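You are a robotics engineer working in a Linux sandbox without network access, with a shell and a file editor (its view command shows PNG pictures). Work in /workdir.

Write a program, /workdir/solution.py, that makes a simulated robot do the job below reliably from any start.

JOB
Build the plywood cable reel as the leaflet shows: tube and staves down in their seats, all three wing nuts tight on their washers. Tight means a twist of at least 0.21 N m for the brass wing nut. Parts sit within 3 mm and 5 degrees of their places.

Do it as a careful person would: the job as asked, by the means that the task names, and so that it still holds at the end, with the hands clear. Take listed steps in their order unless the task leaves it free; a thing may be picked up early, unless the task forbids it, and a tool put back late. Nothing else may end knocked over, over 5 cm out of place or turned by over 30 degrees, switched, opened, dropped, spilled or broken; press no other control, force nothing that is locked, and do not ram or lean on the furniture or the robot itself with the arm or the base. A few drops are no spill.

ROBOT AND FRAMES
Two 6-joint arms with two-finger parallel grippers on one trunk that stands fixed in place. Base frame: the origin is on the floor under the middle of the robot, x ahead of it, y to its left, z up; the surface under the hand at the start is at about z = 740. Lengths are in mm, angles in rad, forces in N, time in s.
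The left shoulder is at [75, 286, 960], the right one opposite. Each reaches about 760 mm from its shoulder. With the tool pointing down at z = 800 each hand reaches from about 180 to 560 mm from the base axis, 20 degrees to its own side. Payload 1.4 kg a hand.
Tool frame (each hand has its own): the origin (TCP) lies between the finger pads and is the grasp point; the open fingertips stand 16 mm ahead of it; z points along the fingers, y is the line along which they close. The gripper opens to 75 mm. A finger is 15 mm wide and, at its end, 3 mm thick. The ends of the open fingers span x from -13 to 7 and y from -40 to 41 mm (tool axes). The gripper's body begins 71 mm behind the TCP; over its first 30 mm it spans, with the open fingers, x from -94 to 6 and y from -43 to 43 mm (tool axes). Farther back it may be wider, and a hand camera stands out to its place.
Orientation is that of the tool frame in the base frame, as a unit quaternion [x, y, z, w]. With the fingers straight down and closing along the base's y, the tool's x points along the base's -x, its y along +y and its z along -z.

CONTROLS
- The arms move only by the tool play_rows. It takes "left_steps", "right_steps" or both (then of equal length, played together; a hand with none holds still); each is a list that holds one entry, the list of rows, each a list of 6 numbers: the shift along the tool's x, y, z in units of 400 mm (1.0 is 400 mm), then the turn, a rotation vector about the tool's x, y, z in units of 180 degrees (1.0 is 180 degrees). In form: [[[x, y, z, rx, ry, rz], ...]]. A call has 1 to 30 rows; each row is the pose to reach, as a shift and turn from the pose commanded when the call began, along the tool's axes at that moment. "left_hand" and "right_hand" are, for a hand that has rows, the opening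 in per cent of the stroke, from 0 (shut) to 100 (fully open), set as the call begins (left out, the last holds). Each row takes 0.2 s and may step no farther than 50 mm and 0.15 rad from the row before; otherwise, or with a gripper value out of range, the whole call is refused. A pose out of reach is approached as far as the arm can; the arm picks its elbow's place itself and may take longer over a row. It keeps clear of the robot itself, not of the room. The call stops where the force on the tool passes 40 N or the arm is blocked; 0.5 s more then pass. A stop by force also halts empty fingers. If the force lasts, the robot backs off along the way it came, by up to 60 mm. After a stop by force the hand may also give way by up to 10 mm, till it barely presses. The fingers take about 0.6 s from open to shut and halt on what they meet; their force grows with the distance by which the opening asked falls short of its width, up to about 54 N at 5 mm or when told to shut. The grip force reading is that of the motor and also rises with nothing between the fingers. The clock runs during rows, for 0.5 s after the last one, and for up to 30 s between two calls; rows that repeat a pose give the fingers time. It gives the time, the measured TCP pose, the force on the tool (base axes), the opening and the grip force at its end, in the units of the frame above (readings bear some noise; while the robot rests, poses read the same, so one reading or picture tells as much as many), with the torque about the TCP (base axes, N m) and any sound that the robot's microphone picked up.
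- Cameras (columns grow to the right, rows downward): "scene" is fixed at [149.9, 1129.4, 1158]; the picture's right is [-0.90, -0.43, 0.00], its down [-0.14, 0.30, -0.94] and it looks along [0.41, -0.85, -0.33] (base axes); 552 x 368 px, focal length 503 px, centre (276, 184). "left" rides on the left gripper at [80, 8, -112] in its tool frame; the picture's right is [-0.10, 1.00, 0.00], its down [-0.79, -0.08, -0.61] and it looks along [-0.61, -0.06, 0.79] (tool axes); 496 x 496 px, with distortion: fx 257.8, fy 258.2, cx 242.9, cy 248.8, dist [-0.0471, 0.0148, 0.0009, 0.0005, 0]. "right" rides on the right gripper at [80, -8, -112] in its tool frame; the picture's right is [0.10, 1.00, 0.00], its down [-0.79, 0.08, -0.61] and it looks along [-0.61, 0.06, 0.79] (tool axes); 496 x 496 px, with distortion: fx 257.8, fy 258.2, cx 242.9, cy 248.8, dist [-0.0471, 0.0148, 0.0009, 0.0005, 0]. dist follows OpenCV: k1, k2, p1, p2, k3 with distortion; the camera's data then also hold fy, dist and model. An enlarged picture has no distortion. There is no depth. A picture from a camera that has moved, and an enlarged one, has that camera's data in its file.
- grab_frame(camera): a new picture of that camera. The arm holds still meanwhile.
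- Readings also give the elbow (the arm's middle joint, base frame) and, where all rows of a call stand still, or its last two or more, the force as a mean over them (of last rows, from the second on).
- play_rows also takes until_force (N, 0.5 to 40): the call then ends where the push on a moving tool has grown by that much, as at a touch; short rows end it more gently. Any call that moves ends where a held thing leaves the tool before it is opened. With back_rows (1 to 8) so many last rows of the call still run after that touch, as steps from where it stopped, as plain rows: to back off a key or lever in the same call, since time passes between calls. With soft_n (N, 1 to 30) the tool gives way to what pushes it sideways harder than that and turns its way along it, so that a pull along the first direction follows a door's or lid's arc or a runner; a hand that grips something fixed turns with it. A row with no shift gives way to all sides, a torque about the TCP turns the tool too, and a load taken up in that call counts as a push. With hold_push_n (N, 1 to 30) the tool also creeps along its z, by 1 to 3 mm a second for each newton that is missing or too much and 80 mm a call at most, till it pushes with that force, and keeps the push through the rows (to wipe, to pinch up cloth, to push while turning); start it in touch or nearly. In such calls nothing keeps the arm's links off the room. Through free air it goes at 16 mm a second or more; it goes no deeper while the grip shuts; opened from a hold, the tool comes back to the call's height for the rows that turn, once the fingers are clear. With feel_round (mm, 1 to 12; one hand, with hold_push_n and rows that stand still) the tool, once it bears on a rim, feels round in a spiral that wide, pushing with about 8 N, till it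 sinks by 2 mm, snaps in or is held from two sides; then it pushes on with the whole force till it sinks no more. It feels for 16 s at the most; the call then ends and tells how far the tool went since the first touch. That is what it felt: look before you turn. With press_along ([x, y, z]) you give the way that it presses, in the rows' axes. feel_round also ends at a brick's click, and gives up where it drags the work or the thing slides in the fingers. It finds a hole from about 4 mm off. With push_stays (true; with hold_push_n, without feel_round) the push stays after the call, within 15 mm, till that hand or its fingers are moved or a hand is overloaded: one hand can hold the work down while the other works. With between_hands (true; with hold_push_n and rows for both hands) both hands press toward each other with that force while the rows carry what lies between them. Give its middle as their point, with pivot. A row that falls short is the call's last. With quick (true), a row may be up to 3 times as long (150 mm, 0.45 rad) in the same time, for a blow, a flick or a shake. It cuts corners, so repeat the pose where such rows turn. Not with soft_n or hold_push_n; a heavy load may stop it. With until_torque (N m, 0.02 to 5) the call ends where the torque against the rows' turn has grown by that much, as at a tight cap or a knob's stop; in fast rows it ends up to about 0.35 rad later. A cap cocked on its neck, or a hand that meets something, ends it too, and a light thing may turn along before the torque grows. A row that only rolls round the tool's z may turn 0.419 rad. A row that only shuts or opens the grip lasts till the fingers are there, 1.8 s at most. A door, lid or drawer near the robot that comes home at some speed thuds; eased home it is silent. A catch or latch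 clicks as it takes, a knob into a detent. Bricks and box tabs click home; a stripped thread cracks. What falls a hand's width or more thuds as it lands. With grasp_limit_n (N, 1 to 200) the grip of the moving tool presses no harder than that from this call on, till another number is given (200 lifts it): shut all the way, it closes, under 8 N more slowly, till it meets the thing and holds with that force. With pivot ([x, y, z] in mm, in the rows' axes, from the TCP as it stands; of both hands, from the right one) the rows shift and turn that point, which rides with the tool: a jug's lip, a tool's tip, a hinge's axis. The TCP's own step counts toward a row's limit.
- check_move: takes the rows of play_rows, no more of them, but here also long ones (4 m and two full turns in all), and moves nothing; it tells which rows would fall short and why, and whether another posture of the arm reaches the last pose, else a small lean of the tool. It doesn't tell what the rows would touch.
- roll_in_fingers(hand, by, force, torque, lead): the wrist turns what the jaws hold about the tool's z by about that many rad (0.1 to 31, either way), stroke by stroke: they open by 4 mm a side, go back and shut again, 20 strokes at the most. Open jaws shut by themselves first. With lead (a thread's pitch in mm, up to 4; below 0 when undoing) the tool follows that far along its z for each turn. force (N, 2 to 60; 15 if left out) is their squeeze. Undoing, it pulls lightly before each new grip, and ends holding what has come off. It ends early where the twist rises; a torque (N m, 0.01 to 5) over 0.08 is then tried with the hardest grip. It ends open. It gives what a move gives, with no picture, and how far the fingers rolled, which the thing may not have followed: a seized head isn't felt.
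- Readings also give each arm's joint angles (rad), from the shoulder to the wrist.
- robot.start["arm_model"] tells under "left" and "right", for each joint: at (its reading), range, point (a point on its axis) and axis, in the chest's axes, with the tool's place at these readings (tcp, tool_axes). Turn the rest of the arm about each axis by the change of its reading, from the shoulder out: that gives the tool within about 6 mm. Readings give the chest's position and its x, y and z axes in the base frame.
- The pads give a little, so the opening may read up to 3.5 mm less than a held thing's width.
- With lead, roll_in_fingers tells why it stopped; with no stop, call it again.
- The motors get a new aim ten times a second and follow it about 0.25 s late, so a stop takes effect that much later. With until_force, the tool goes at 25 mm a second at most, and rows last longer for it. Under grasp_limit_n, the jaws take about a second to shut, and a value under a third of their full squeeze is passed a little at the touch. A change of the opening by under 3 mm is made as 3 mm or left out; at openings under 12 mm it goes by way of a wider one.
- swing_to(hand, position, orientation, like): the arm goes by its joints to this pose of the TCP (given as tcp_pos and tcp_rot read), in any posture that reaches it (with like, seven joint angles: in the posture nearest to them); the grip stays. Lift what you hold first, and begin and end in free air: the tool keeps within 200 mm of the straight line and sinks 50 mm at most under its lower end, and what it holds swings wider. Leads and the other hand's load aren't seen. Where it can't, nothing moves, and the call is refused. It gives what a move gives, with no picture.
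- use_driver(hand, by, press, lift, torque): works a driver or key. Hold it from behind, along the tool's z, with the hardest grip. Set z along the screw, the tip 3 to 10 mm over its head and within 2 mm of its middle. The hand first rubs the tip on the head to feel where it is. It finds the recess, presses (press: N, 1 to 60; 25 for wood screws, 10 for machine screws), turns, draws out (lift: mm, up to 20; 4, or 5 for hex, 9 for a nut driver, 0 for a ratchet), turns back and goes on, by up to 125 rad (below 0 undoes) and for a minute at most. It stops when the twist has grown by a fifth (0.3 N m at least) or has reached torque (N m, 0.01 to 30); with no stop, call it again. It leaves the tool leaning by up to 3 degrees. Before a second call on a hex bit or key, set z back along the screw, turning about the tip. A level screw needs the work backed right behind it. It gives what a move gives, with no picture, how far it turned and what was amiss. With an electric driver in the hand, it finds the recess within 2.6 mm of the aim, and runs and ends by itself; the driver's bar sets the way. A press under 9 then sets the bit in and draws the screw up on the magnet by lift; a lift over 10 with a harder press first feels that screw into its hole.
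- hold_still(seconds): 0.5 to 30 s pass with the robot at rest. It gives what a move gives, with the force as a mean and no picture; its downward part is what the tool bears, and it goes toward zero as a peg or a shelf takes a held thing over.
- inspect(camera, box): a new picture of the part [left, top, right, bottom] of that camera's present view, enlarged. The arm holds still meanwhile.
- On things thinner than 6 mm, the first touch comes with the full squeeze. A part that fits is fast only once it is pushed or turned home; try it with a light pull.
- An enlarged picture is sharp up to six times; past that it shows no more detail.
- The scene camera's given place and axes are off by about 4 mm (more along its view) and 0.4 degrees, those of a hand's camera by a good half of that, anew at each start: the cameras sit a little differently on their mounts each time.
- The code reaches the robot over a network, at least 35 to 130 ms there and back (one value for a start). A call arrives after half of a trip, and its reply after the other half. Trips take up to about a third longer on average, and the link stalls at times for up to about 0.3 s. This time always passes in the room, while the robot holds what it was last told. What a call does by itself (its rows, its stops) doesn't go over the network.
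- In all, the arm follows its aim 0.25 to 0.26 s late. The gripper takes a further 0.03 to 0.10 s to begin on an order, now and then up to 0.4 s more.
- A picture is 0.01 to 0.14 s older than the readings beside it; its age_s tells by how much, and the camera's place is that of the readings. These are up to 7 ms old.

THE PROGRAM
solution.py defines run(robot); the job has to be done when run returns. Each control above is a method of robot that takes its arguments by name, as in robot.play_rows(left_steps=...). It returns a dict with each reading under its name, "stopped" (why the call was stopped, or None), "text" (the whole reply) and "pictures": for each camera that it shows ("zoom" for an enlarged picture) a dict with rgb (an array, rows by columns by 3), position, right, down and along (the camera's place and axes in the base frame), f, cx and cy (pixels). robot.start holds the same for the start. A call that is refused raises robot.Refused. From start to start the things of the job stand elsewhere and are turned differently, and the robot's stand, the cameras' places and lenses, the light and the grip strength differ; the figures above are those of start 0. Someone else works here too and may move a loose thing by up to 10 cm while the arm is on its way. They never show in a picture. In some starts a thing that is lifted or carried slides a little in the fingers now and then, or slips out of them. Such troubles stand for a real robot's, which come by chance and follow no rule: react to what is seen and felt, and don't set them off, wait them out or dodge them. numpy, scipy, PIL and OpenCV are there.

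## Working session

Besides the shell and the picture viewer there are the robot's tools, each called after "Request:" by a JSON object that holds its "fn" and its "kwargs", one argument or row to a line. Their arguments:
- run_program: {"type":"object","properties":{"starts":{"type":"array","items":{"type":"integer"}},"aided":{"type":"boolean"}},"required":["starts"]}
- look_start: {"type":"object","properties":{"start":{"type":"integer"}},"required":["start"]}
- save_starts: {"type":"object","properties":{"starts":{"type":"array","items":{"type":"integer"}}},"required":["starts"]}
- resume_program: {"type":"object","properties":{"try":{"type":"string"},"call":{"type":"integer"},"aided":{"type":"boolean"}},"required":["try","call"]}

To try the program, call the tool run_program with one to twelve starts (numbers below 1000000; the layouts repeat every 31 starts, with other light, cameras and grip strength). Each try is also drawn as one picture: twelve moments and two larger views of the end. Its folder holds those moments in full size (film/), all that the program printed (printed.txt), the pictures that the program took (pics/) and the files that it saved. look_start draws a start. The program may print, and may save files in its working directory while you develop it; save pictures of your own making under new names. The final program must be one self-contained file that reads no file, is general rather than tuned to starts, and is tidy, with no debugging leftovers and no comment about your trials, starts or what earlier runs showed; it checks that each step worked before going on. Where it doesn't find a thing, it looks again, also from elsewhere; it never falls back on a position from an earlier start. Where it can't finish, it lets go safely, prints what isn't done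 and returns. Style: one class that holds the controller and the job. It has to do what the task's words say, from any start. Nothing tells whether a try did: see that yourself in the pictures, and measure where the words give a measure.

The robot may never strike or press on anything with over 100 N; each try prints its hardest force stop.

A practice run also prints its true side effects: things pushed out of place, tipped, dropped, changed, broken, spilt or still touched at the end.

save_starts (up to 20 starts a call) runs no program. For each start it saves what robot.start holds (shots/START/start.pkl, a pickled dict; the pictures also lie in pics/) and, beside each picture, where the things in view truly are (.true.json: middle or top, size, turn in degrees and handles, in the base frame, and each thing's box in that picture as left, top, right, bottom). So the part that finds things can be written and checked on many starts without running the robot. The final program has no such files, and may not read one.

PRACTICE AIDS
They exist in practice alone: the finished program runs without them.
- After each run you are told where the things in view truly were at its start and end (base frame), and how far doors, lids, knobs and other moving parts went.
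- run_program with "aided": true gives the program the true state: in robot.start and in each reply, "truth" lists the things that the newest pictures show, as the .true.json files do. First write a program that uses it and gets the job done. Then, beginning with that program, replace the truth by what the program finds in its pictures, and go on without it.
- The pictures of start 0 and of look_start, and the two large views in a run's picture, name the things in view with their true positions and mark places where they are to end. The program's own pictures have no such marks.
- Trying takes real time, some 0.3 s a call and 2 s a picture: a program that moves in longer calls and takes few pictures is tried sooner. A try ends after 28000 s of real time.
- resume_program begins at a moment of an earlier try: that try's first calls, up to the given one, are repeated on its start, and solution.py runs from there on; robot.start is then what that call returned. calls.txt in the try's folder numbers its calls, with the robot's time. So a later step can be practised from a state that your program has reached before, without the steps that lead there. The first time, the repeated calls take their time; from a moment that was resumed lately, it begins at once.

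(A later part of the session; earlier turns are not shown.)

```bash
cd /workdir; cat src/j_job.py; cat src/d_estimate.py
```

```text
    # ------------------------------------------------------------ the job

    def survey_pictures(self):
        """Pictures of the whole table, from the empty hands high above it and from the scene camera."""
        views, hands = [], [hand for hand in SIDE if not self.arms[hand].held]
        for stations in zip(*(SURVEY_STATIONS[hand] for hand in hands)):
            paths = {}
            for hand, (heading, radius, height, lean, roll) in zip(hands, stations):
                goal = arm_joints(pointing(polar(radius, heading, height - 960), heading, lean, roll))
                paths[hand] = self.paced(np.array([self.arms[hand].q, goal]), 30, 15)
            self.play(paths, opening=75)
            views += [self.shoot(hand) for hand in hands]
        return views + [self.shoot("scene")]

    def stances(self, name, fallen):
        """The ways in which a thing may lie: its rest, the height of its floor, and how loose its tilt is."""
        kind = kind_of(name)
        rests, deck = self.shapes[kind].rests, TABLE + PLY
        if fallen and self.things["top"].seat is not None:
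            deck = self.pose("top")[2, 3]
        if kind == "flange":
            return [(rests[0], deck - PLY, 0.004)]
        if kind == "top":
            floors = [TABLE + REST_HEIGHT] + fallen * [TABLE + 5, deck + 125, deck + ROD_TOP - 8]
            return [(rests[0], floor, 0.12) for floor in floors]
        if kind in ("washer", "nut"):
            floors = [TABLE + 2, TABLE + 10] + ([deck + 1] if deck > TABLE + PLY else [])
            usual = [(rest, floor, 0.04) for floor in floors for rest in rests] + [(rests[0], TABLE + 3, 0.3)]
            return [(rests[0], TABLE + BOARD + RIB, 0.01)] * (kind == "washer") + usual
        if kind == "reel" or not fallen:
            return [(rests[0], TABLE, 0.002 if kind == "reel" else 0.004)]
        return [(rest, floor, tilt) for floor, tilt in ((TABLE, 0.004), (TABLE + 8, 0.12), (deck + 6, 0.12)) for rest in rests]

    def survey(self):
        """Finds the parts and maps the table. What stays hidden is searched for again when it is needed."""
        views = self.survey_pictures()
        for name in PARTS:
            if not self.find(views, name, self.stances(name, False)):
                self.register(name, shift(450, 0, TABLE), np.ones(6))
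                self.things[name].lost = True
            if name == "washer 2":
                self.place_board()
        self.map_table(views)
        for k, place in enumerate(ROD_PLACES):
            self.register(f"rod {k}", shift(*place + ROD_TOP * UP), [0.2, 0.2, 0.4, 0.002, 0.002, 0.001], "reel")

    def seats(self, name):
        """The poses in the room at which a part may be mounted."""
        kind = kind_of(name)
        yaws = {"stave": np.zeros(1), "top": THIRDS, "hub": THIRDS}.get(kind, HEADINGS)
        places = [EYE]
        if kind == "stave":
            places = turn("z", THIRDS + PI / 3)
        elif kind in ("washer", "nut"):
            places = [shift(*self.nodes[f"rod {k}"].pose[:2, 3]) for k in range(3)]
        taken = [thing.seat for thing in self.things.values() if thing.kind == kind and thing.seat is not None]
        seats = np.array([shift(z=SEATINGS[kind].height) @ place @ turn("z", yaw) for place in places for yaw in yaws])
        centre = self.shapes[kind].centre
        return self.pose("reel") @ seats[[all(norm(spot(seat, centre) - spot(other, centre)) > 20 for other in taken)
                                          for seat in seats]]

    def choose_station(self):
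        """The nearest free place for the reel at which the left hand can turn a nut on each rod, and what is in the way."""
        here, base = self.centre("reel")[:2], self.nodes["left base"].pose[:2, 3]
        places = np.vstack([here, np.stack(np.meshgrid(np.arange(280, 560, 8.0), np.arange(-60, 460, 8.0)), -1).reshape(-1, 2)])
        drags, radii = norm(places - here), norm(places - base)
        sweeps = np.where(drags > 0, SWEEP - 20 + np.minimum(drags / 6, 20), 0)
        farthest = norm(places[:, None] - here + carry(self.pose("reel"), ROD_PLACES)[:, :2] - base).max(1)
        costs = drags / 60 + (np.maximum(farthest - FARTHEST_ROD, 0) / 9) ** 2 + (np.maximum(330 - radii, 0) / 20) ** 2
        costs += 2 * (drags > 0) + (np.maximum(140 - self.inland[map_cells(places)], 0) / 15) ** 2 * (drags > 0)
        costs += np.where(self.off_rest[map_cells(places)] < sweeps, 1000, 0)
        blockers = {}
        for name in self.others("reel"):
            if self.nodes[name].parent is None:
                outline = carry(self.pose(name), self.things[name].shape.outline)[:, None, :2]
                overlap = sweeps - segment_distance(outline, here, places).min(0)
                if kind_of(name) in ("board", "washer", "top"):
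                    costs += (np.maximum(overlap, 0) / 3) ** 2
                else:
                    blockers[name] = overlap > 0
                    costs += 4 * blockers[name]
        best = costs.argmin()
        return places[best], [name for name, blocks in blockers.items() if blocks[best]]

    def drag_reel(self, place):
        """Pulls the reel over the table by one of its rods."""
        bare = all(thing.seat is None for thing in self.things.values())
        grasps = [grasp for grasp in self.shapes["reel"].grasps if grasp.final == bare]
        poses = np.array([grasp.pose for grasp in grasps])
        start, way = self.pose("reel"), np.r_[place - self.centre("reel")[:2], 0]
        leading = unit((start @ poses - start)[:, :2, 3]) @ unit(way[:2])
        costs = {hand: 4 * (1 - leading) + sum(self.move_cost(hand, "reel", shift(*share * way) @ start, poses, grasps[0].opening, False)
                                               for share in (0, 0.5, 1.1)) for hand in SIDE}
        hand = min(SIDE, key=lambda hand: costs[hand].min())
        if np.isinf(costs[hand].min()):
            raise Trouble("no way to pull the reel")
        grasp = grasps[costs[hand].argmin()]
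        if self.grasp(hand, "reel", grasp):
            before = self.pose(hand)
            try:
                self.glide(hand, [shift(*way + 6 * unit(way)) @ before], step=5, free=False, press=1.5)
            finally:
                pose = shift(*(self.pose(hand) - before)[:2, 3]) @ self.pose("reel")
                self.anchor("reel", None, pose, self.room_spread("reel", pose, 3 + norm(way) / 20, 0.5, 0.002, norm(way) / 600))
                self.arms[hand].way_out = self.approach("reel", self.pose(hand), EYE)[1::-1]
            self.release(hand, grasp.opening)
            self.withdraw(hand)
            if not self.look(hand, [self.cover()])[self.cover()]:
                self.locate_reel()

    def station_reel(self):
        """Brings the bottom flange to where the left hand can work all three rods from above."""
        for _ in range(5):
            try:
                if self.things["reel"].lost:
                    self.locate_reel()
                place, blockers = self.choose_station()
                if norm(place - self.centre("reel")[:2]) < 14:
                    break
                self.kept = self.centre("reel")[:2], place
                for name in blockers:
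                    self.bring(name, to_seat=False)
                self.drag_reel(place)
            except Trouble as trouble:
                print(trouble)
                self.recover()
            finally:
                self.kept = None
        self.stationed = True

    def shaded(self, name):
        """Whether neither hand could get at a thing once the top flange is on."""
        pose, costs = self.lying(name), []
        grasps = [grasp for grasp in self.things[name].shape.grasps if pose[2, :3] @ grasp.up > 0.97]
        tools = np.stack(self.approach(name, pose, np.array([grasp.pose for grasp in grasps])), 1)
        for margin in (0, 30):
            self.register("top shadow", shift(z=SEATINGS["top"].height + margin), np.full(6, 1e-3), "reel")
            costs.append([self.path_cost(hand, tools, grasps[-1].opening, PARTS[1:]) for hand in SIDE])
        del self.things["top shadow"]
        return np.max(costs, 0).min() > 7

    def clear_shade(self):
        """Moves the nuts that the finished reel would put out of reach."""
        for name in self.others(None):
            if kind_of(name) == "nut" and self.shaded(name):
                try:
                    self.bring(name, to_seat=False)
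                except Trouble as trouble:
                    print(trouble)

    def do_step(self, kind):
        """Mounts all parts of a kind, the nearest first. One that gives trouble is tried again after the others."""
        names = sorted((name for name in PARTS if kind_of(name) == kind), key=lambda name: self.centre(name)[0])
        for last_round in (False, True):
            for name in names:
                if not self.things[name].checked:
                    try:
                        self.bring(name)
                    except Trouble as trouble:
                        if last_round or any(arm.held for arm in self.arms.values()):
                            raise
                        print(trouble)

    def finish(self):
        """Sets down what is still in a hand and takes both hands clear."""
        for hand, arm in self.arms.items():
            try:
                self.recover()
                if arm.held:
                    self.put_back(hand)
                self.park(hand)
            except Trouble as trouble:
                print(trouble)

    def build(self):
        try:
            for hand in SIDE:
                self.resync(hand)
            self.survey()
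            self.station_reel()
            self.clear_shade()
            for kind in SEATINGS:
                self.do_step(kind)
        except Trouble as trouble:
            print(trouble)
        self.finish()
        undone = [name for name in PARTS[1:] if name not in self.things or not self.things[name].checked]
        print("not done: " + ", ".join(undone) if undone else "the reel is built and its nuts are tight")


def run(robot):
    ReelBuilder(robot).build()
# ---------------------------------------------------------------- the controller and the job

class Trouble(Exception):
    """A step did not work."""


# A joint truly stands at its reading plus six terms: offset, flex under weight, gain, backlash against the motor,
# backlash against weight, and a rest that changes as the arm moves.
JOINT_ERROR_SPREAD = np.array([[30, 30, 35, 40, 40, 60], [0.1, 3, 4, 6, 6, 6], [10] * 6, [2, 1.5, 1.5, 1.5, 1.5, 1.5],
                               [0.1, 3, 2, 2, 2, 2], [1.0, 1.0, 1.2, 1.5, 1.5, 1.5]]) / 1000
MIDDLE_JOINTS = np.array([0, 0.4, 0.2, 0.7, 0, 0])
# Per joint, the lead of the command: bias, friction, friction per N m of weight, share of the load's pull.
LAG_GUESS = np.array([[0, 0.005, 0, 1], [-0.004, 0.003, 0.0021, 0.9], [-0.004, 0.008, 0.0015, 0.9],
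                      [0, 0.009, 0.008, 0.9], [0, 0.008, 0, 1], [0, 0.010, 0, 1]])
LAG_SPREAD = np.array([[0.003, 0.002, 0.0003, 0.25]] * 6)
PLAY = 0.002
PULSE_GAIN = np.array([0.4, 0.55, 0.6, 0.4, 0.35, 0.4])
PULSE_NOISE = np.array([0.0012, 0.0025, 0.0025, 0.0008, 0.0008, 0.0008])
JOINT_SETS = np.array([[number >> j & 1 for j in range(6)] for number in range(1, 64)], float)
PICTURE_NOISE = np.array([0.1, 0.1, 0.1, 0.001, 0.001, 0.001])
# Heading, radius, height, lean and roll of the tool.
SURVEY_STATIONS = {
    "left": [(-0.75, 300, 1000, 0.1, 0.2), (-0.6, 420, 1020, 0.42, -0.2), (-0.25, 350, 1020, 0.25, 0.0),
             (0.0, 430, 1010, 0.45, 0.25), (0.5, 360, 1020, 0.3, -0.3), (0.1, 260, 1000, 0.05, 0.0)],
    "right": [(0.0, 260, 1000, 0.05, 0.0), (-0.1, 430, 1010, 0.45, -0.25), (0.25, 350, 1020, 0.25, 0.0),
              (0.4, 430, 1010, 0.45, 0.2), (0.85, 420, 1020, 0.45, 0.0), (0.7, 300, 1000, 0.1, -0.2)]}
MAP_STEP = 4.0
MAP_AXES = np.arange(150, 830, MAP_STEP), np.arange(-620, 860, MAP_STEP)
OTHER = {"left": "right", "right": "left"}
JOINT_LEVERS = np.array([400, 400, 350, 240, 200, 120])
PARK_HEADINGS = np.array([0.6, 0.9, 0.3, 1.15])
PLATFORM_FRONT = 125.0
TRUNK_CORNER = np.array([86.0, 95.0])
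# Below this height the robot's own guard keeps the gripper farther from the trunk.
GUARD_HEIGHT, GUARD_FRONT = 900.0, 162.0
REST_HEIGHT = 25.0
TRANSIT_GAP = 25.0
HOVER = 50.0
POISE = 6.0
SWEEP = 160.0
FARTHEST_ROD = 420.0
REGRASP_COST = 8.0
FULL_GRIP, NUT_GRIP = 200, 30
# A nut's thread, its height over the rod's tip when it meets the washer, and the twist (N m) for each rad beyond that.
PITCH = 1.0
NUT_HOME = -11.0
NUT_STIFFNESS = 0.5
TIGHT = 0.35
WING_CLEARANCE = 41.0
# Per kind: the height of the seat over the reel, how far above it the part first meets its guide, how closely it has to
# be aimed there (level, tilt, yaw), and the way in (outward, upward), which ends where the part is let go.
SEATINGS = {kind: SimpleNamespace(height=height, guide=guide, aim=aim, entry=entry)
            for kind, height, guide, aim, entry in [
                ("tube", -GROOVE, GROOVE, (0.5, 0.025, 1.0), [(0, 45), (0, 22), (0, 0)]),
                ("stave", -GROOVE, GROOVE, (0.5, 0.025, 0.01), [(25, 35), (0, 22), (0, 0)]),
                ("top", 132, 27, (0.6, 0.015, 0.012), [(0, 60), (0, 43), (0, 0)]),
                ("hub", 132, 15, (0.5, 0.02, 0.012), [(0, 48), (0, 30), (0, 0)]),
                ("washer", 134, 13, (0.7, 0.1, 1.0), [(0, 45), (0, 28), (0, RIB)]),
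                ("nut", 136, 11, (0.7, 0.03, 0.1), [(0, 42), (0, 25), (0, 2)])]}
PARTS = ["reel", "top", "stave 0", "stave 1", "stave 2", "hub", "tube", "washer 0", "washer 1", "washer 2", "nut 0", "nut 1",
         "nut 2"]
KINDS = {"reel": reel_shape, "top": top_shape, "stave": stave_shape, "hub": hub_shape, "tube": tube_shape,
         "washer": washer_shape, "board": board_shape, "ribs": ribs_shape, "nut": nut_shape, "rod": rod_shape,
         "flange": flange_shape}


def map_cells(places):
    return tuple(np.clip(np.rint((places[..., i] - axis[0]) / MAP_STEP).astype(int), 0, len(axis) - 1)
                 for i, axis in enumerate(MAP_AXES))


def strain(q):
    """The cost of coming near the end of a joint, or near the straight elbow, where small moves can't be controlled."""
    return 4 * np.clip(1 - joint_slack(q) / 0.3, 0, 1) ** 2 + 40 * np.fmax(-0.62 - q[..., 2], 0) ** 2


class ReelBuilder:
    """Keeps one joint estimate of the arms' errors and the things' poses, and builds the reel with it."""

    def __init__(self, robot):
        self.robot = robot
        self.rng = np.random.default_rng(0)
        self.shapes = {kind: make() for kind, make in KINDS.items()}
        self.covariance = np.zeros((0, 0))
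        self.nodes, self.things, self.arms, self.lenses, self.whites = {}, {}, {}, {}, {}
        self.kept, self.stationed = None, False
        for hand, side in SIDE.items():
            self.anchor(hand + " base", None, shift(60, 300 * side, 960), [5, 5, 4, 0.01, 0.014, 0.005])
            q, base = self.joint_reading(robot.start, hand), shift(60, 300 * side, 960)
            mount = invert(base @ arm_frames(q)[6]) @ stated_pose(robot.start["pictures"][hand])
            self.anchor(hand + " camera", hand, mount, [1.5, 1.5, 1.5, 0.003, 0.003, 0.003])
            self.arms[hand] = SimpleNamespace(
                base=base, mount=mount, pictures=1, q=q, command=q, way=np.zeros(6), extra=np.zeros((6, 2)), held=None, way_out=[], clear=75,
                opening=robot.start[hand + "_opening"], errors=np.zeros((6, 6)), at=self.extend(36),
                lag=LAG_GUESS.copy(), lag_spread=np.array([np.diag(row ** 2) for row in LAG_SPREAD]))
            self.covariance[self.arms[hand].at, self.arms[hand].at] = np.diag(JOINT_ERROR_SPREAD.ravel() ** 2)
        self.anchor("scene camera", None, stated_pose(robot.start["pictures"]["scene"]), [3, 3, 6, 0.005, 0.005, 0.005])
        for camera, picture in robot.start["pictures"].items():
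            self.lenses[camera] = make_view(camera, picture)

    # ------------------------------------------------------------ the estimate

    def extend(self, count):
        self.covariance = np.pad(self.covariance, (0, count))
        return slice(len(self.covariance) - count, len(self.covariance))

    def anchor(self, name, parent, pose, spread):
        """Starts the estimate of a pose over its parent afresh; spread is a covariance or six deviations."""
        at = self.nodes[name].at if name in self.nodes else self.extend(6)
        self.nodes[name] = SimpleNamespace(parent=parent, pose=pose, at=at)
        self.covariance[at] = self.covariance[:, at] = 0
        self.covariance[at, at] = spread if np.ndim(spread) == 2 else np.diag(np.square(spread))

    def loosen(self, name, spread):
        at = self.nodes[name].at
        self.covariance[at, at] += spread

    def error_terms(self, hand, q):
        arm = self.arms[hand]
        torque = sum(weight_torques(q, *self.load(hand)))
        return np.stack(np.broadcast_arrays(1.0, torque, q - MIDDLE_JOINTS, arm.way, np.tanh(torque / 0.05), 1.0), -2)

    def true_joints(self, hand, q):
        return q + (self.error_terms(hand, q) * self.arms[hand].errors).sum(-2)

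    def load(self, hand):
        """The mass in the hand, and its place in the tool's frame."""
        name = self.arms[hand].held
        if name is None:
            return 0.0, np.zeros(3)
        return self.things[name].shape.mass, spot(self.nodes[name].pose, self.things[name].shape.centre)

    def linearised(self, name):
        """The pose of a hand, camera or thing in the room, and how its twist follows the estimate's errors."""
        if name is None:
            return EYE, np.zeros((6, len(self.covariance)))
        if name in SIDE:
            arm = self.arms[name]
            terms = self.error_terms(name, arm.q)
            q = arm.q + (terms * arm.errors).sum(0)
            parent, own, at = name + " base", arm_frames(q)[6], arm.at
            effect = (arm_screws(q)[:, None] * terms).reshape(6, 36)
        else:
            node = self.nodes[name]
            parent, own, at, effect = node.parent, node.pose, node.at, np.eye(6)
        pose, slope = self.linearised(parent)
        slope = adjoint(invert(own)) @ slope
        slope[:, at] += effect
        return pose @ own, slope

    def pose(self, name):
        if name is None:
            return EYE
        if name in SIDE:
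            return self.nodes[name + " base"].pose @ arm_frames(self.true_joints(name, self.arms[name].q))[6]
        return self.pose(self.nodes[name].parent) @ self.nodes[name].pose

    def centre(self, name):
        return spot(self.pose(name), self.things[name].shape.centre)

    def relative(self, name, frame):
        (pose, slope), (frame_pose, frame_slope) = self.linearised(name), self.linearised(frame)
        pose = invert(frame_pose) @ pose
        return pose, slope - adjoint(invert(pose)) @ frame_slope

    def reparent(self, name, parent):
        """Lets the thing ride with another parent from now on."""
        pose, slope = self.relative(name, parent)
        node = self.nodes[name]
        node.parent, node.pose = parent, pose
        self.covariance[node.at] = slope @ self.covariance
        self.covariance[:, node.at] = self.covariance @ slope.T

    def absorb(self, name, frame, measured, information):
        """Corrects the estimate by a measured pose of a thing in a frame."""
        noise = np.diag(PICTURE_NOISE ** 2)
        information = information @ np.linalg.inv(np.eye(6) + noise @ information)
        applied = np.zeros(len(self.covariance))
        for _ in range(3):
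            pose, slope = self.relative(name, frame)
            lever = self.covariance @ slope.T
            gain = lever @ np.linalg.solve(np.eye(6) + information @ slope @ lever, information)
            step = gain @ (untwist(invert(pose) @ measured) + slope @ applied) - applied
            applied += step
            for node in self.nodes.values():
                node.pose = node.pose @ twist(step[node.at])
            for arm in self.arms.values():
                arm.errors += step[arm.at].reshape(6, 6)
        self.covariance -= gain @ lever.T
        self.covariance = (self.covariance + self.covariance.T) / 2

    def set_joints(self, hand, q):
        """Notes new joint readings; the farther a joint has turned, the less is known of its unexplained error."""
        arm = self.arms[hand]
        moved = np.abs(q - arm.q)
        keep = np.exp(-(moved + 0.3 * moved.max()) / 0.4 - 0.03 * np.minimum(moved / 0.003, 1))
        at = np.arange(arm.at.stop - 6, arm.at.stop)
        self.covariance[at] *= keep[:, None]
        self.covariance[:, at] *= keep
        self.covariance[at, at] += (1 - keep ** 2) * JOINT_ERROR_SPREAD[5] ** 2
        arm.errors[5] *= keep
        arm.q = q

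    @staticmethod
    def joint_reading(reply, hand):
        side = SIDE[hand]
        q = (np.delete(reply[hand + "_joint angles"], 2) - np.array([0, 0, PI / 2, 0, PI / 2, 0])) * [-side, 1, 1, 1, side, -side]
        tool = shift(60, 300 * side, 960) @ arm_frames(q)[6]
        slope = tool[:3, :3] @ arm_screws(q)[:3]
        return q + slope.T @ np.linalg.solve(slope @ slope.T + 350.0 ** 2 * np.eye(3) / 4, reply[hand + "_tcp_pos"] - tool[:3, 3])
```

```bash
cd /workdir; cat src/e_look.py
```

```text
    # ------------------------------------------------------------ looking

    def shoot(self, camera, points=None):
        """Takes a picture; with points of the room, an enlarged one of just these."""
        if points is None:
            picture = self.robot.grab_frame(camera=camera)["pictures"][camera]
        else:
            lens = self.lenses[camera]
            pixels = np.clip(project(lens, carry(invert(self.pose(camera + " camera")), points)), 0, lens.size)
            low, high = pixels.min(0) - 12, pixels.max(0) + 12
            half = lens.size / 2 * np.clip(((high - low) / lens.size).max(), 1 / 5, 1)
            middle = np.clip((low + high) / 2, half, lens.size - half)
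            frame = [int(x) for x in (*(middle - half), *(middle + half))]
            picture = self.robot.inspect(camera=camera, box=frame)["pictures"]["zoom"]
        view = make_view(camera, picture)
        if camera in SIDE:
            arm, stated = self.arms[camera], invert(self.arms[camera].base) @ stated_pose(picture)
            arm.pictures += 1
            arm.mount = arm.mount @ twist(untwist(invert(arm_frames(arm.q)[6] @ arm.mount) @ stated) / arm.pictures)
            self.note_joints(camera, arm_joints(stated @ invert(arm.mount)))
        view.joints = {hand: (arm.q, arm.way.copy()) for hand, arm in self.arms.items()}
        self.orient(view)
        view.hidden = self.robot_mask(view)
        if points is None:
            self.whites[camera] = self.table_colour(view)
        view.white = self.whites[camera]
        return view

    def orient(self, view):
        view.pose, slope = self.linearised(view.camera + " camera")
        view.up, view.spread = view.pose[2, :3], slope @ self.covariance @ slope.T

    def revisit(self, views):
        """Yields earlier pictures, each with the estimate set to the posture in which it was taken."""
        present = {hand: (arm.q, arm.way) for hand, arm in self.arms.items()}

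        def assume(joints):
            for hand, (q, way) in joints.items():
                self.set_joints(hand, q)
                self.arms[hand].way = way.copy()

        try:
            for view in views:
                assume(view.joints)
                self.orient(view)
                yield view
        finally:
            assume(present)

    def robot_mask(self, view):
        mask = np.zeros(view.size[::-1], np.uint8)
        for hand, arm in self.arms.items():
            tool = invert(view.pose) @ self.pose(hand)
            for piece in gripper_pieces(arm.opening):
                corners = carry(tool, piece)
                if corners[:, 2].max() > 10:
                    cv2.fillConvexPoly(mask, cv2.convexHull(np.clip(project(view, corners), -3e4, 3e4).astype(np.int32)), 1)
            if hand != view.camera:
                balls = self.arm_balls(hand, self.true_joints(hand, arm.q)[None], arm.opening)[0]
                balls = balls[balls[:, 3] > 8.9]
                for place, radius in zip(carry(invert(view.pose), balls[:, :3]), balls[:, 3]):
                    if place[2] > radius:
                        cv2.circle(mask, project(view, place).astype(int).tolist(), int(radius * view.f / place[2]), 1, -1)
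        grow = 2 * int(np.clip(view.f / (90 if view.camera in SIDE else 500), 3, 16)) + 1
        return cv2.dilate(mask, np.ones((grow, grow), np.uint8)) > 0

    def table_colour(self, view):
        """The colour of the bare table, which the camera's cast and brightness are judged by."""
        x, y = np.meshgrid(np.arange(320, 760, 10.0), np.arange(-450, 700, 10.0))
        row, column, shown = pixel_at(view, project(view, carry(invert(view.pose), np.c_[x.ravel(), y.ravel(), np.full(x.size, TABLE)])))
        if shown.sum() < 50:
            return self.whites.get(view.camera, np.median(view.smooth, axis=(0, 1)))
        colours = view.smooth[row[shown], column[shown]]
        grey = colours[np.ptp(colours, axis=1) < 0.3 * colours.max(1)]
        return np.median(grey if len(grey) > 30 else colours, axis=0)

    def visible_edges(self, view, name, shape, pose):
        """The edges of the shape, at a pose in the camera's frame, that nothing known hides."""
        edges = shape.edges[facing(shape.edges, invert(pose)[:3, 3]) & distinct(view, shape.edges, pose)]
        edges = edges[pixel_at(view, project(view, carry(pose, edges[:, 0])))[2]]
        blockers = [(shape, pose)] + [(self.things[other].shape, invert(view.pose) @ self.pose(other))
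                                      for other in self.others(name)]
        for blocker, where in blockers:
            starts = carry(invert(where) @ pose, edges[:, 0] + 0.25 * (edges[:, 2] + edges[:, 3]))
            edges = edges[unblocked(starts, invert(where)[:3, 3], blocker)]
        return edges

    def measure(self, view, name, shape, pose, spread):
        """Fits the shape near a pose in the camera's frame. Gives None where too little of it is in sight."""
        edges = self.visible_edges(view, name, shape, pose)
        if len(edges) < 12:
            return None
        scale = view.f / norm(spot(pose, shape.centre))
        lever = np.c_[np.ones((1, 3)), np.full((1, 3), shape.radius * 0.7)]
        about = adjoint(shift(*-shape.centre))
        doubt = np.sqrt(np.linalg.eigvalsh(lever.T * (about @ spread @ about.T) * lever).max())
        estimate = np.zeros(6)
        if doubt * scale > 2.5 and doubt > 0.7:
            sample = shape.edges if np.trace(spread[3:, 3:]) > 0.2 ** 2 else edges
            sample = sample[self.rng.permutation(len(sample))[:260]]
            estimate = anneal(lambda twists, tolerance: match(view, shape, sample, pose @ twist(twists), tolerance)[0],
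                              shape, spread, max(0.5, 1.5 / scale), self.rng)[0]
            edges = self.visible_edges(view, name, shape, pose @ twist(estimate))
            if len(edges) < 12:
                return SimpleNamespace(quality=0.0, surprise=0.0, count=0, edges=edges, good=np.zeros(len(edges), bool), pose=pose)
        estimate, information, good = fit_edges(view, shape, edges, pose, spread, estimate, np.clip(2 * doubt * scale, 3, 7))
        fitted = pose @ twist(estimate)
        quality = good.mean() * np.clip(0.3 + 1.4 * colour_share(view, shape, fitted, edges), 0, 1)
        return SimpleNamespace(pose=fitted, twist=estimate, information=information, edges=edges, good=good,
                               count=good.sum(), quality=quality, surprise=estimate @ np.linalg.solve(spread, estimate))

    def observe(self, view, name, slack=None):
        """Corrects the estimate by what the picture shows of a thing, allowing for the covariance slack if need be.

        Gives True where the thing is seen, False where it should be and is not, None where it is hidden.
        """
        shape, frame = self.things[name].shape, view.camera + " camera"
        self.orient(view)
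        pose, slope = self.relative(name, frame)
        spread = slope @ self.covariance @ slope.T + np.diag(PICTURE_NOISE ** 2)
        fit, extra = self.measure(view, name, shape, pose, spread), 0.0
        if fit is None:
            return None
        if slack is not None and (fit.quality < 0.8 or fit.surprise > 20) and not sliver(view, fit):
            wider = self.measure(view, name, shape, pose, spread + slack)
            if wider and (wider.quality > fit.quality + 0.08 or fit.surprise > 30):
                fit, extra = wider, slack
        self.note_fit(view, name, fit)
        if fit.quality < 0.5 or fit.surprise > 45:
            return None if len(fit.edges) < 30 else False
        self.loosen(name, extra)
        known = np.linalg.solve(spread + extra, fit.twist)
        measured = fit.pose @ twist(np.linalg.solve(fit.information + 0.02 * np.linalg.inv(spread + extra), known))
        self.absorb(name, frame, measured, fit.information)
        return True

    def slack(self, name):
        """How far a thing may have gone from its estimate unnoticed: in the fingers, in its seat, or lying loose."""
        thing, pose = self.things[name], self.pose(name)
        if self.nodes[name].parent in SIDE:
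            return self.finger_spread(name, 3, 1, 0.04, 0.12)
        if thing.kind == "rod":
            return None
        if thing.seat is not None:
            return self.room_spread(name, pose, 0.6, 0.5, 0.005, 0.8 if thing.kind == "nut" else 0.01)
        if thing.kind == "nut":
            return self.room_spread(name, pose, 5, 1, 0.12, 0.4)
        featureless = thing.shape.period == 0 and looks_round(thing.shape, pose)
        return self.room_spread(name, pose, 5, 0.3, 0.004, 0.002 if featureless else 8 / thing.shape.radius)

    def surroundings(self, name):
        outline = carry(self.pose(name), self.things[name].shape.outline)
        return np.vstack([outline + step for step in 12 * np.r_[np.eye(3), -np.eye(3)]])

    def look(self, camera, names, points=None):
        """Observes things in a picture of some points, by default of the first thing. Gives what was seen of each."""
        view = self.shoot(camera, self.surroundings(names[0]) if points is None else points)
        return {name: self.observe(view, name, self.slack(name) if camera in SIDE else None) for name in names}

    def note_fit(self, view, name, fit):
        pass

    def room_spread(self, name, pose, level, height, tilt, yaw):
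        """The covariance of a thing at a pose whose centre may be off by these deviations in the room's axes."""
        shape = self.shapes[kind_of(name)]
        A = adjoint(invert(pose) @ shift(*spot(pose, shape.centre)))
        return A @ np.diag(np.square([level, level, height, tilt, tilt, yaw])) @ A.T

    def finger_spread(self, name, slide, across, cant, pivot):
        """The covariance of a held thing that may have moved along and across the pads, and turned between them."""
        pose, shape = self.nodes[name].pose, self.things[name].shape
        small = shape.radius < 30
        A = adjoint(invert(pose) @ shift(*spot(pose, shape.centre) * small))
        return A @ np.diag(np.square([slide, across, slide, cant, pivot * (1 + small), cant])) @ A.T

    def register(self, name, pose, spread, parent=None):
        kind = kind_of(name)
        thing = self.things.setdefault(name, SimpleNamespace(kind=kind, shape=self.shapes[kind], failed=[], balks=[]))
        thing.lost, thing.seat, thing.checked = False, None, False
        self.anchor(name, parent, pose, spread)

    # ------------------------------------------------------------ finding things

    def others(self, name):
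        return [other for other, thing in self.things.items() if other != name and not thing.lost]

    def explained(self, view, name, floor):
        """The pixels that other known things cover, as far as they stand out over a floor."""
        mask = np.zeros(view.size[::-1], np.uint8)
        for other in self.others(name):
            shape = self.things[other].shape
            if shape.colour is not None:
                for part in shape.parts:
                    places = carry(self.pose(other), part)
                    corners = carry(invert(view.pose), places)
                    if corners[:, 2].min() > 10 and (floor < TABLE + 50 or places[:, 2].max() > floor + 5):
                        cv2.fillConvexPoly(mask, cv2.convexHull(np.rint(project(view, corners)).astype(np.int32)), 1)
        return cv2.dilate(mask, np.ones((5, 5), np.uint8)) > 0

    def overlaps(self, name, pose):
        inside = carry(pose, self.shapes[kind_of(name)].inside)
        return any(np.mean(self.things[other].shape.distance(carry(invert(self.pose(other)), inside)) < 0.5) > 0.25
                   for other in self.others(name))

    def vote(self, views, name, points, colour, doubt, floor=TABLE):
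        """The share of the pictures that show a colour at points of the room; one where they are covered counts as doubt."""
        votes, voters = np.zeros(points.size // 3, np.float32), np.full(points.size // 3, 0.3, np.float32)
        for view in views:
            row, column, shown = pixel_at(view, project(view, carry(invert(view.pose), points.reshape(-1, 3))))
            covered = self.explained(view, name, floor)[row, column]
            votes += shown * ~covered * colour_maps(view)[colour, row, column]
            voters += shown * np.where(covered, doubt, 1.0)
        return (votes / voters).reshape(points.shape[:-1])

    def likely_places(self, views, name, rest, floor, near=None, reach=np.inf):
        """Poses on a level surface at which the pictures agree on the colour and outline of a thing, best first."""
        shape = self.shapes[kind_of(name)]
        xs, ys = MAP_AXES
        if near is not None:
            xs, ys = (axis[np.abs(axis - middle) < reach + shape.radius] for axis, middle in zip((xs, ys), near))
        if min(len(xs), len(ys)) < 3:
            return []
        grid = np.stack(np.meshgrid(xs, ys, indexing="ij"), -1)
        inside, around = (carry(rest, points) for points in (shape.inside, shape.around))
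        heights = np.unique(np.round(inside[:, 2] / 30), return_inverse=True)[1]
        levels = np.array([inside[heights == i, 2].mean() for i in range(heights.max() + 1)])
        around = around[np.abs(around[:, 2, None] - levels).min(1) < 6]
        points = np.array([np.dstack([grid, np.full(grid.shape[:2], floor + level)]) for level in levels])
        layers, size = self.vote(views, name, points, shape.colour, 0.3, floor) ** 1.5, int(shape.radius / 4) + 6
        yaws = np.arange(0, 2 * PI, PI / 12) if shape.radius > 30 and not looks_round(shape, rest) else np.zeros(1)
        scores = np.zeros((len(yaws),) + grid.shape[:2])
        for i, yaw in enumerate(yaws):
            kernels = np.zeros((len(levels), 2 * size + 1, 2 * size + 1), np.float32)
            for points, weight in ((inside, 1.0), (around, -0.6)):
                cells = np.rint(carry(turn("z", yaw), points)[:, :2] / 4).astype(int) + size
                np.add.at(kernels, (np.abs(points[:, 2, None] - levels).argmin(1), *cells.T), weight / max(1, len(points)))
            scores[i] = sum(cv2.filter2D(a, -1, k, borderType=cv2.BORDER_REPLICATE) for a, k in zip(layers, kernels))
        best = ndimage.gaussian_filter(scores.max(0), 0.7)
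        peaks = np.argwhere((best == ndimage.maximum_filter(best, max(5, int(shape.radius / 10)))) & (best > 0.03))
        if not len(peaks):
            return []
        peaks = peaks[np.argsort(-best[tuple(peaks.T)])[:40]]
        poses = np.array([shift(*grid[i, j], floor) @ turn("z", yaws[scores[:, i, j].argmax()]) @ rest for i, j in peaks])
        fits, shares = np.array([match(view, shape, shape.edges[::3], invert(view.pose) @ poses, 2 + shape.radius / 20)
                                 for view in views]).transpose(1, 0, 2)
        merits = best[tuple(peaks.T)] * ((fits * shares).sum(0) / (shares.sum(0) + 0.5)) ** 2
        return [pose for pose in poses[np.argsort(-merits)] if not self.overlaps(name, pose)]

    def best_views(self, views, name, pose, count):
        """The pictures that show most of a thing at a pose."""
        shape = self.shapes[kind_of(name)]
        merits = []
        for view in views:
            seen = invert(view.pose) @ pose
            share = len(self.visible_edges(view, name, shape, seen)) / max(1, facing(shape.edges, invert(seen)[:3, 3]).sum())
            steep = 0.4 + abs(unit(view.pose[:3, 3] - pose[:3, 3])[2])
            merits.append(share ** 2 * steep * view.f / norm(spot(seen, shape.centre)) * (share > 0.25))
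        return [views[i] for i in np.argsort(merits)[::-1][:count] if merits[i] > 0.1 * max(merits)]

    def try_place(self, views, name, pose, level, height, tilt):
        """Fits a thing of unknown turn near a pose to the pictures that show it best. Gives the quality and the pose."""
        shape = self.shapes[kind_of(name)]
        views = self.best_views(views, name, pose, 3)
        round_about = looks_round(shape, pose)
        yaw = 0.002 if round_about else 0.3 if shape.radius > 30 else 1.8
        sample = shape.edges[self.rng.permutation(len(shape.edges))[:300]]
        best = 0.0, pose

        def spread(view, pose, *deviations):
            A = adjoint(invert(pose) @ view.pose)
            return self.room_spread(name, pose, *deviations) + A @ view.spread @ A.T

        for first in views[:2]:
            seen = invert(first.pose) @ pose
            finest = max(0.5, 1.5 * norm(seen[:3, 3]) / first.f)

            def score(twists, tolerance):
                value, share = match(first, shape, sample, seen @ twist(twists), tolerance)
                return value * np.minimum(1, 3 * share)

            seen = seen @ twist(anneal(score, shape, spread(first, pose, level, height, tilt, yaw), finest, self.rng, 300)[0])
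            if round_about and shape.period:
                turned = seen @ turn("z", np.arange(0, shape.period, 0.025))
                seen = turned[match(first, shape, shape.edges, turned, 1.5 * finest)[0].argmax()]
            found, qualities = first.pose @ seen, []
            for view in sorted(views, key=lambda view: view is not first):
                fit = self.measure(view, name, shape, invert(view.pose) @ found,
                                   spread(view, found, 2.5, max(1.5, height / 2), max(0.015, tilt / 3), 0.04))
                qualities.append(fit.quality if fit else 0.0)
                if view is first and fit:
                    found = view.pose @ fit.pose
            best = max(best, (float(np.mean(qualities) + np.median(qualities)) / 2, found), key=lambda result: result[0])
            if best[0] > 0.75:
                break
        return best

    def floor_under(self, name, place):
        """The height of the known surface next below a place."""
        heights = np.arange(TABLE, place[2] + 4, 0.5)
        points = np.c_[np.tile(place[:2], (len(heights), 1)), heights]
        solid = np.zeros(len(heights), bool)
        for other in self.others(name):
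            if self.things[other].kind in ("board", "reel", "top", "hub") or other == "ribs" and kind_of(name) == "washer":
                solid |= self.things[other].shape.distance(carry(invert(self.pose(other)), points)) < 0.3
        return heights[solid].max(initial=TABLE)

    def find(self, views, name, stances, near=None, reach=np.inf, least=0.55):
        """Searches the pictures for a thing in each of some stances (rest, height of the floor, looseness of its tilt)."""
        shape = self.shapes[kind_of(name)]
        best = SimpleNamespace(quality=0.0)
        for rest, floor, tilt in stances:
            height = 1.0 + min(60 * tilt, shape.radius / 8)
            for guess in self.likely_places(views, name, rest, floor, near, reach)[:4]:
                quality, pose = self.try_place(views, name, guess, 4 + shape.radius / 15, height, tilt)
                if quality > best.quality and not self.overlaps(name, pose):
                    best = SimpleNamespace(quality=quality, pose=pose, rest=rest, floor=floor, tilt=tilt, height=height)
                if best.quality > 0.75:
                    break
            if best.quality > 0.8:
                break
        self.note_find(name, best)
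        if best.quality < least:
            return False
        if shape.radius < 30 and "board" in self.things:
            best.floor = self.floor_under(name, np.r_[spot(best.pose, shape.centre)[:2], best.floor + 3])
        pose = best.pose if best.tilt > 0.05 else standing(shape, best.pose, best.rest, best.floor)
        self.register(name, pose, self.room_spread(name, pose, 12, best.height / 2, best.tilt, 0.08))
        for view in self.revisit(self.best_views(views, name, pose, 9)):
            self.observe(view, name)
        for view in self.revisit(views):
            self.orient(view)
        return True

    def note_find(self, name, best):
        pass

    def map_table(self, views):
        """Notes where the table is, and where the top flange's rest may stand on it."""
        cells = np.stack(np.meshgrid(*MAP_AXES, [TABLE], indexing="ij"), -1)[:, :, 0]
        under = {name: thing.shape.distance(carry(invert(self.pose(name)), cells + (self.centre(name)[2] - TABLE) * UP))
                 for name, thing in self.things.items() if not thing.lost}
        table = (self.vote(views, None, cells, BARE, 0.0) > 0.45) | (np.min(list(under.values()), 0) < 14)
        wood = np.minimum(*(self.vote(views, None, cells + height * UP, WOOD, 0.1) for height in (15, 24))) > 0.4
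        wood = ndimage.binary_opening(wood & (under["top"] < 130), iterations=1) | (norm((cells - self.centre("top"))[..., :2]) < 120)
        table = ndimage.binary_opening(ndimage.binary_fill_holes(ndimage.binary_closing(table | wood, iterations=3)), iterations=4)
        self.inland = ndimage.distance_transform_edt(np.pad(table, 1))[1:-1, 1:-1] * MAP_STEP
        self.off_rest, self.off_back = (
            (ndimage.distance_transform_edt(~area) - ndimage.distance_transform_edt(area)) * MAP_STEP
            for area in (wood, ~table & (cells[..., 0] > 620) & (np.abs(cells[..., 1] - 150) < 600)))

    def place_board(self):
        """The washers lie in a row on ribs, on the far half of their board."""
        places = np.array([self.centre(name) for name in self.others(None) if kind_of(name) == "washer"])
        middle = (places.max(0) + places.min(0)) / 2
        row = places[places[:, 1].argmax()] - places[places[:, 1].argmin()]
        pose = shift(*middle[:2], TABLE) @ turn("z", np.arctan2(-row[0], row[1])) @ shift(-35)
        self.register("board", pose, self.room_spread("board", pose, 1, 0.5, 0.002, 0.01))
        self.register("ribs", EYE, np.full(6, 1e-3), "board")
```

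```bash
cd /workdir; cat src/z_dev.py dev/t_all.py dev/t_all2.py dev/t_w.py build.sh dev/ed.py dev/ns.py dev/mock.py
```

```text
# ================================================================ development harness (not part of the final program)
import os, pickle, time, json, traceback
np.set_printoptions(precision=2, suppress=True, linewidth=220)
cv2.setNumThreads(1)


_print = print
def print(*a, **k):
    open('steps.txt', 'a').write('!! ' + ' '.join(map(str, a)) + '\n')
    print.count = getattr(print, 'count', 0) + 1
    if print.count < 8 or str(a[0]).startswith(('not done', 'the reel is')): _print(' '.join(map(str, a))[:100])


class Recorder:
    def __init__(self, robot):
        self.real, self.start, self.Refused = robot, robot.start, robot.Refused
        self.log, self.n, self.t, self.truth, self.shots, self.last = [], 0, 0.0, None, 0, robot.start

    def __getattr__(self, name):
        def call(**k):
            self.n += 1
            r = getattr(self.real, name)(**k)
            e = dict(r)
            e['pictures'] = {c: {a: b for a, b in p.items() if a != 'rgb'} for c, p in r.get('pictures', {}).items()}
            self.shots += len(e['pictures'])
            self.log.append((name, k, e))
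            self.t = r.get('t', self.t)
            self.truth = r.get('truth', self.truth)
            if 'left_tcp_pos' in r: self.last = r
            if r.get('stopped'): print('   STOP', self.n, r['stopped'])
            if name == 'play_rows':
                extra = [l for l in r['text'].split('\n') if not l.startswith(('left_', 'right_', 'chest', 't:', 'stops so far')) and 'allow a turn' not in l and l.strip() and l != r.get('stopped')]
                if extra: print('   TEXT', self.n, ' | '.join(extra)[:260])
            return r
        return call


class Dev(ReelBuilder):
    def __init__(self, robot):
        super().__init__(robot)
        self.fits = []

    def say(self, *a):
        open('steps.txt', 'a').write(' '.join(map(str, ['[%d %.0fs]' % (self.robot.n, self.robot.t), *a])) + '\n')

    def recover(self):
        self.say('RECOVER'); super().recover()

    def shoot(self, camera, points=None):
        view = super().shoot(camera, points)
        view.n, view.shot = self.robot.n, self.robot.shots
        return view

    def note_fit(self, view, name, fit):
        self.fits.append(dict(n=view.n, shot=view.shot, name=name, camera=view.camera, quality=fit.quality, surprise=fit.surprise, pose=fit.pose, cam=view.pose,
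                              px=project(view, carry(fit.pose, fit.edges[:, 0])).astype(np.float32), good=fit.good, info=getattr(fit, 'information', None),
                              joints=view.joints, load={h: self.load(h) for h in SIDE}))

    def note_find(self, name, best):
        self.finds = getattr(self, 'finds', []) + [(name, round(best.quality, 2))]

    def note_settle(self, hand, count, error):
        self.errors = getattr(self, 'errors', []) + [(self.robot.n, count, error.copy())]

    def read(self, reply):
        super().read(reply)
        self.robot.log[-1][2]['state'] = {h: (a.command.copy(), a.q.copy(), a.way.copy(), self.load(h)) for h, a in self.arms.items()}

    def note_step(self, *what):
        self.say(*[np.round(w, 2) if not isinstance(w, (str, bool, type(None))) else w for w in what])

    def plan(self, name, seats):
        t0 = time.process_time(); m = super().plan(name, seats)
        if m: self.say('plan', name, ' '.join('%s%d/%.0f' % (c[0][0], c[1], c[2]) for c in self.chain))
        return m

    def settle(self, hand, goal, allowed, focus=np.zeros(3), tries=7):
        n = super().settle(hand, goal, allowed, focus, tries)
        self.settles = getattr(self, 'settles', []) + [(self.robot.n, n)]
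        return n

    def bring(self, name, to_seat=True):
        try:
            super().bring(name, to_seat)
        finally:
            self.snapshot(); self.say('END', name, 'done' if self.things[name].checked else ''); self.dump()

    def survey(self):
        super().survey(); self.snapshot(); self.say('survey', ' '.join('%s:%.2f' % f for f in self.finds if f[1] < 0.7))

    def station_reel(self):
        super().station_reel(); self.snapshot(); self.say('stationed', self.centre('reel').round())

    def dump(self):
        start = {k: v for k, v in self.robot.start.items()}
        pickle.dump(dict(n0=getattr(self, 'n0', 0), start=start, log=self.robot.log, fits=self.fits, settles=getattr(self, 'settles', []), errors=getattr(self, 'errors', [])), open('log.pkl', 'wb'))

    def snapshot(self, tag=''):
        state = {k: v for k, v in self.__dict__.items() if k not in ('robot', 'shapes', 'fits', 'things', 'errors')}
        state['things'] = {n: SimpleNamespace(**{k: v for k, v in vars(t).items() if k != 'shape'}) for n, t in self.things.items()}
        state['lenses'] = {c: SimpleNamespace(f=v.f, centre=v.centre, size=v.size) for c, v in self.lenses.items()}
        pickle.dump(state, open('snap_%04d.pkl' % self.robot.n, 'wb'))
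        if tag: self.say('SNAP', tag)

    @classmethod
    def restore(cls, robot, path):
        self = cls.__new__(cls)
        self.__dict__.update(pickle.load(open(path, 'rb')))
        self.robot, self.fits = robot, []
        self.shapes = {kind: make() for kind, make in KINDS.items()}
        for t in self.things.values():
            t.shape = self.shapes[t.kind]
            for k, v in dict(hand='left', checked=t.seat is not None, failed=[], balks=[]).items(): vars(t).setdefault(k, v)
        vars(self).setdefault('stationed', True)
        robot.n = self.n0 = int(path[-8:-4])
        return self


def run(robot):
    b = Dev(Recorder(robot))
    try:
        b.build()
    except Exception:
        traceback.print_exc(limit=-4)
    finally:
        b.dump()
class Again(Dev):
    def finish(self):
        for name in PARTS[-3:]:
            if self.things[name].checked:
                try:
                    self.say('AGAIN', name, np.round(self.nut_state(name, self.nodes[name].parent), 2))
                    self.tighten(self.things[name].hand, name, TIGHT - 0.01)
                    self.say('AFTER', name, np.round(self.nut_state(name, self.nodes[name].parent), 2))
                except Trouble as e:
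                    print(e); self.recover()
        super().finish()


def run(robot):
    b = Again(Recorder(robot))
    try:
        b.build()
    except Exception:
        traceback.print_exc(limit=-4)
    finally:
        b.dump()
def run(robot):
    b = Dev.restore(Recorder(robot), '/workdir/runs/018_start6/snap_0271.pkl')
    try:
        for name in ['nut 1', 'nut 2', 'nut 0']:
            b.bring(name); b.snapshot(name)
    except Exception:
        traceback.print_exc(limit=-3)
    finally:
        b.dump()
#!/bin/bash
# build.sh [test file]  -> dev solution.py ; build.sh final -> clean solution.py
cd /workdir
if [ "$1" = final ]; then cat src/[a-y]_*.py > solution.py; else cat src/[a-y]_*.py src/z_dev.py $1 > solution.py; fi
python3 -c "import ast;ast.parse(open('solution.py').read())" && wc -l solution.py
def sub(f,a,b,n=1):
    f='/workdir/src/'+f if not f.startswith(('/','src','dev')) else f
    s=open(f).read(); assert s.count(a)>=1,(f,a); assert n==0 or s.count(a)==n,(f,a,s.count(a)); open(f,'w').write(s.replace(a,b))
# where the rod axis sits in the tool frame around closed strokes
exec(open('/workdir/dev/replay.py').read()); print=_print
class R: n=0; t=0
for run in sys.argv[1:]:
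    d=pickle.load(open('/workdir/runs/%s/log.pkl'%run,'rb')); snaps=sorted(glob.glob('/workdir/runs/%s/snap_*.pkl'%run))[-3:]; a=0
    for sn in snaps:
        b=Dev.restore(R(),sn); e=int(sn[-8:-4]); rows=[]
        def place(i):
            c,q,w,_=d['log'][i-1][2]['state']['left']; b.arms['left'].q,b.arms['left'].way=q,w; T=b.pose('left')
            rod=min((b.pose('rod %d'%k) for k in range(3)),key=lambda P:norm((P-T)[:2,3]))
            tip=spot(T,np.array([2,0,16.0])); p=spot(invert(T),np.r_[rod[:2,3],tip[2]+2]); return np.r_[p[:2],tip[2]-rod[2,3]]
        for i in range(max(a,e-170),e):
            n,k,r=d['log'][i-1]; n2,k2,r2=d['log'][i]
            if n=='play_rows' and k.get('left_hand')==0 and n2=='play_rows' and k2.get('quick') and r['left_tcp_pos'][2]>890:
                j=i-1
                while 'state' not in d['log'][j-1][2]: j-=1
                rows.append(np.r_[i,place(j),place(i),place(i+1),r['left_opening'],r2['left_opening']])
        a=e; rows=np.array(rows); 
        if not len(rows): continue
        print(run,e,'n',len(rows),'mean',rows[:,1:].mean(0).round(1))
        for r in rows:
            if r[-1]<8.5: print('      ',r.round(1))
# kinematic mock robot with stale pictures: smoke test of the trouble paths.  mock.py run snap what
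exec(open('/workdir/dev/replay.py').read())
os.makedirs('/tmp/mock',exist_ok=True); os.chdir('/tmp/mock'); print=_print
class Mock:
    class Refused(Exception): pass
    def __init__(self,run,b=None):
        self.start=pickle.load(open(run+'/log.pkl','rb'))['start']; self.t=0; self.grip=None
    def attach(self,b):
        self.b=b; self.q={h:a.command.copy() for h,a in b.arms.items()}; self.o={h:a.opening for h,a in b.arms.items()}
    def tool(self,h): return self.b.arms[h].base@arm_frames(self.q[h])[6]
    def reply(self):
        r=dict(stopped=None,text='',t=self.t,pictures={})
        for h,side in SIDE.items():
            q=self.q[h]*[-side,1,1,1,side,-side]+np.array([0,0,PI/2,0,PI/2,0])
            r.update({h+'_joint angles':np.insert(q,2,0).tolist(),h+'_tcp_pos':self.tool(h)[:3,3].tolist(),h+'_opening':self.o[h],h+'_ft_torque':[0,0,0.1]})
        return r
    def play_rows(self,**k):
        for h in SIDE:
            if h+'_steps' in k:
                rows=np.array(k[h+'_steps'][0]); assert 1<=len(rows)<=30 and np.isfinite(rows).all(); self.t+=0.5+0.2*len(rows)
                self.q[h]=arm_joints(arm_frames(self.q[h])[6]@twist(rows[-1]*[400,400,400,PI,PI,PI]))
                if h+'_hand' in k:
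                    self.o[h]=k[h+'_hand']*.75
                    if self.grip and self.o[h]==0: self.o[h]=self.grip()
        return self.reply()
    def swing_to(self,hand,position,orientation):
        T=shift(*position); T[:3,:3]=Rotation.from_quat(orientation).as_matrix(); self.q[hand]=arm_joints(invert(self.b.arms[hand].base)@T); return self.reply()
    def pic(self,camera):
        p=dict(self.start['pictures'][camera])
        if camera in SIDE:
            T=self.tool(camera)@self.b.arms[camera].mount; p.update(position=T[:3,3],right=T[:3,0],down=T[:3,1],along=T[:3,2])
        return p
    def grab_frame(self,camera): return dict(self.reply(),pictures={camera:self.pic(camera)})
    def inspect(self,camera,box):
        assert box[2]>box[0] and box[3]>box[1] and min(box)>=0; return dict(self.reply(),pictures={'zoom':self.pic(camera)})
def load(run,snap):
    m=Mock('/workdir/runs/'+run); b=Dev.restore(Recorder(m),'/workdir/runs/%s/snap_%04d.pkl'%(run,snap)); m.attach(b); b.say=lambda *a:_print('   ',*a); b.snapshot=b.dump=lambda *a:0
    return m,b
```

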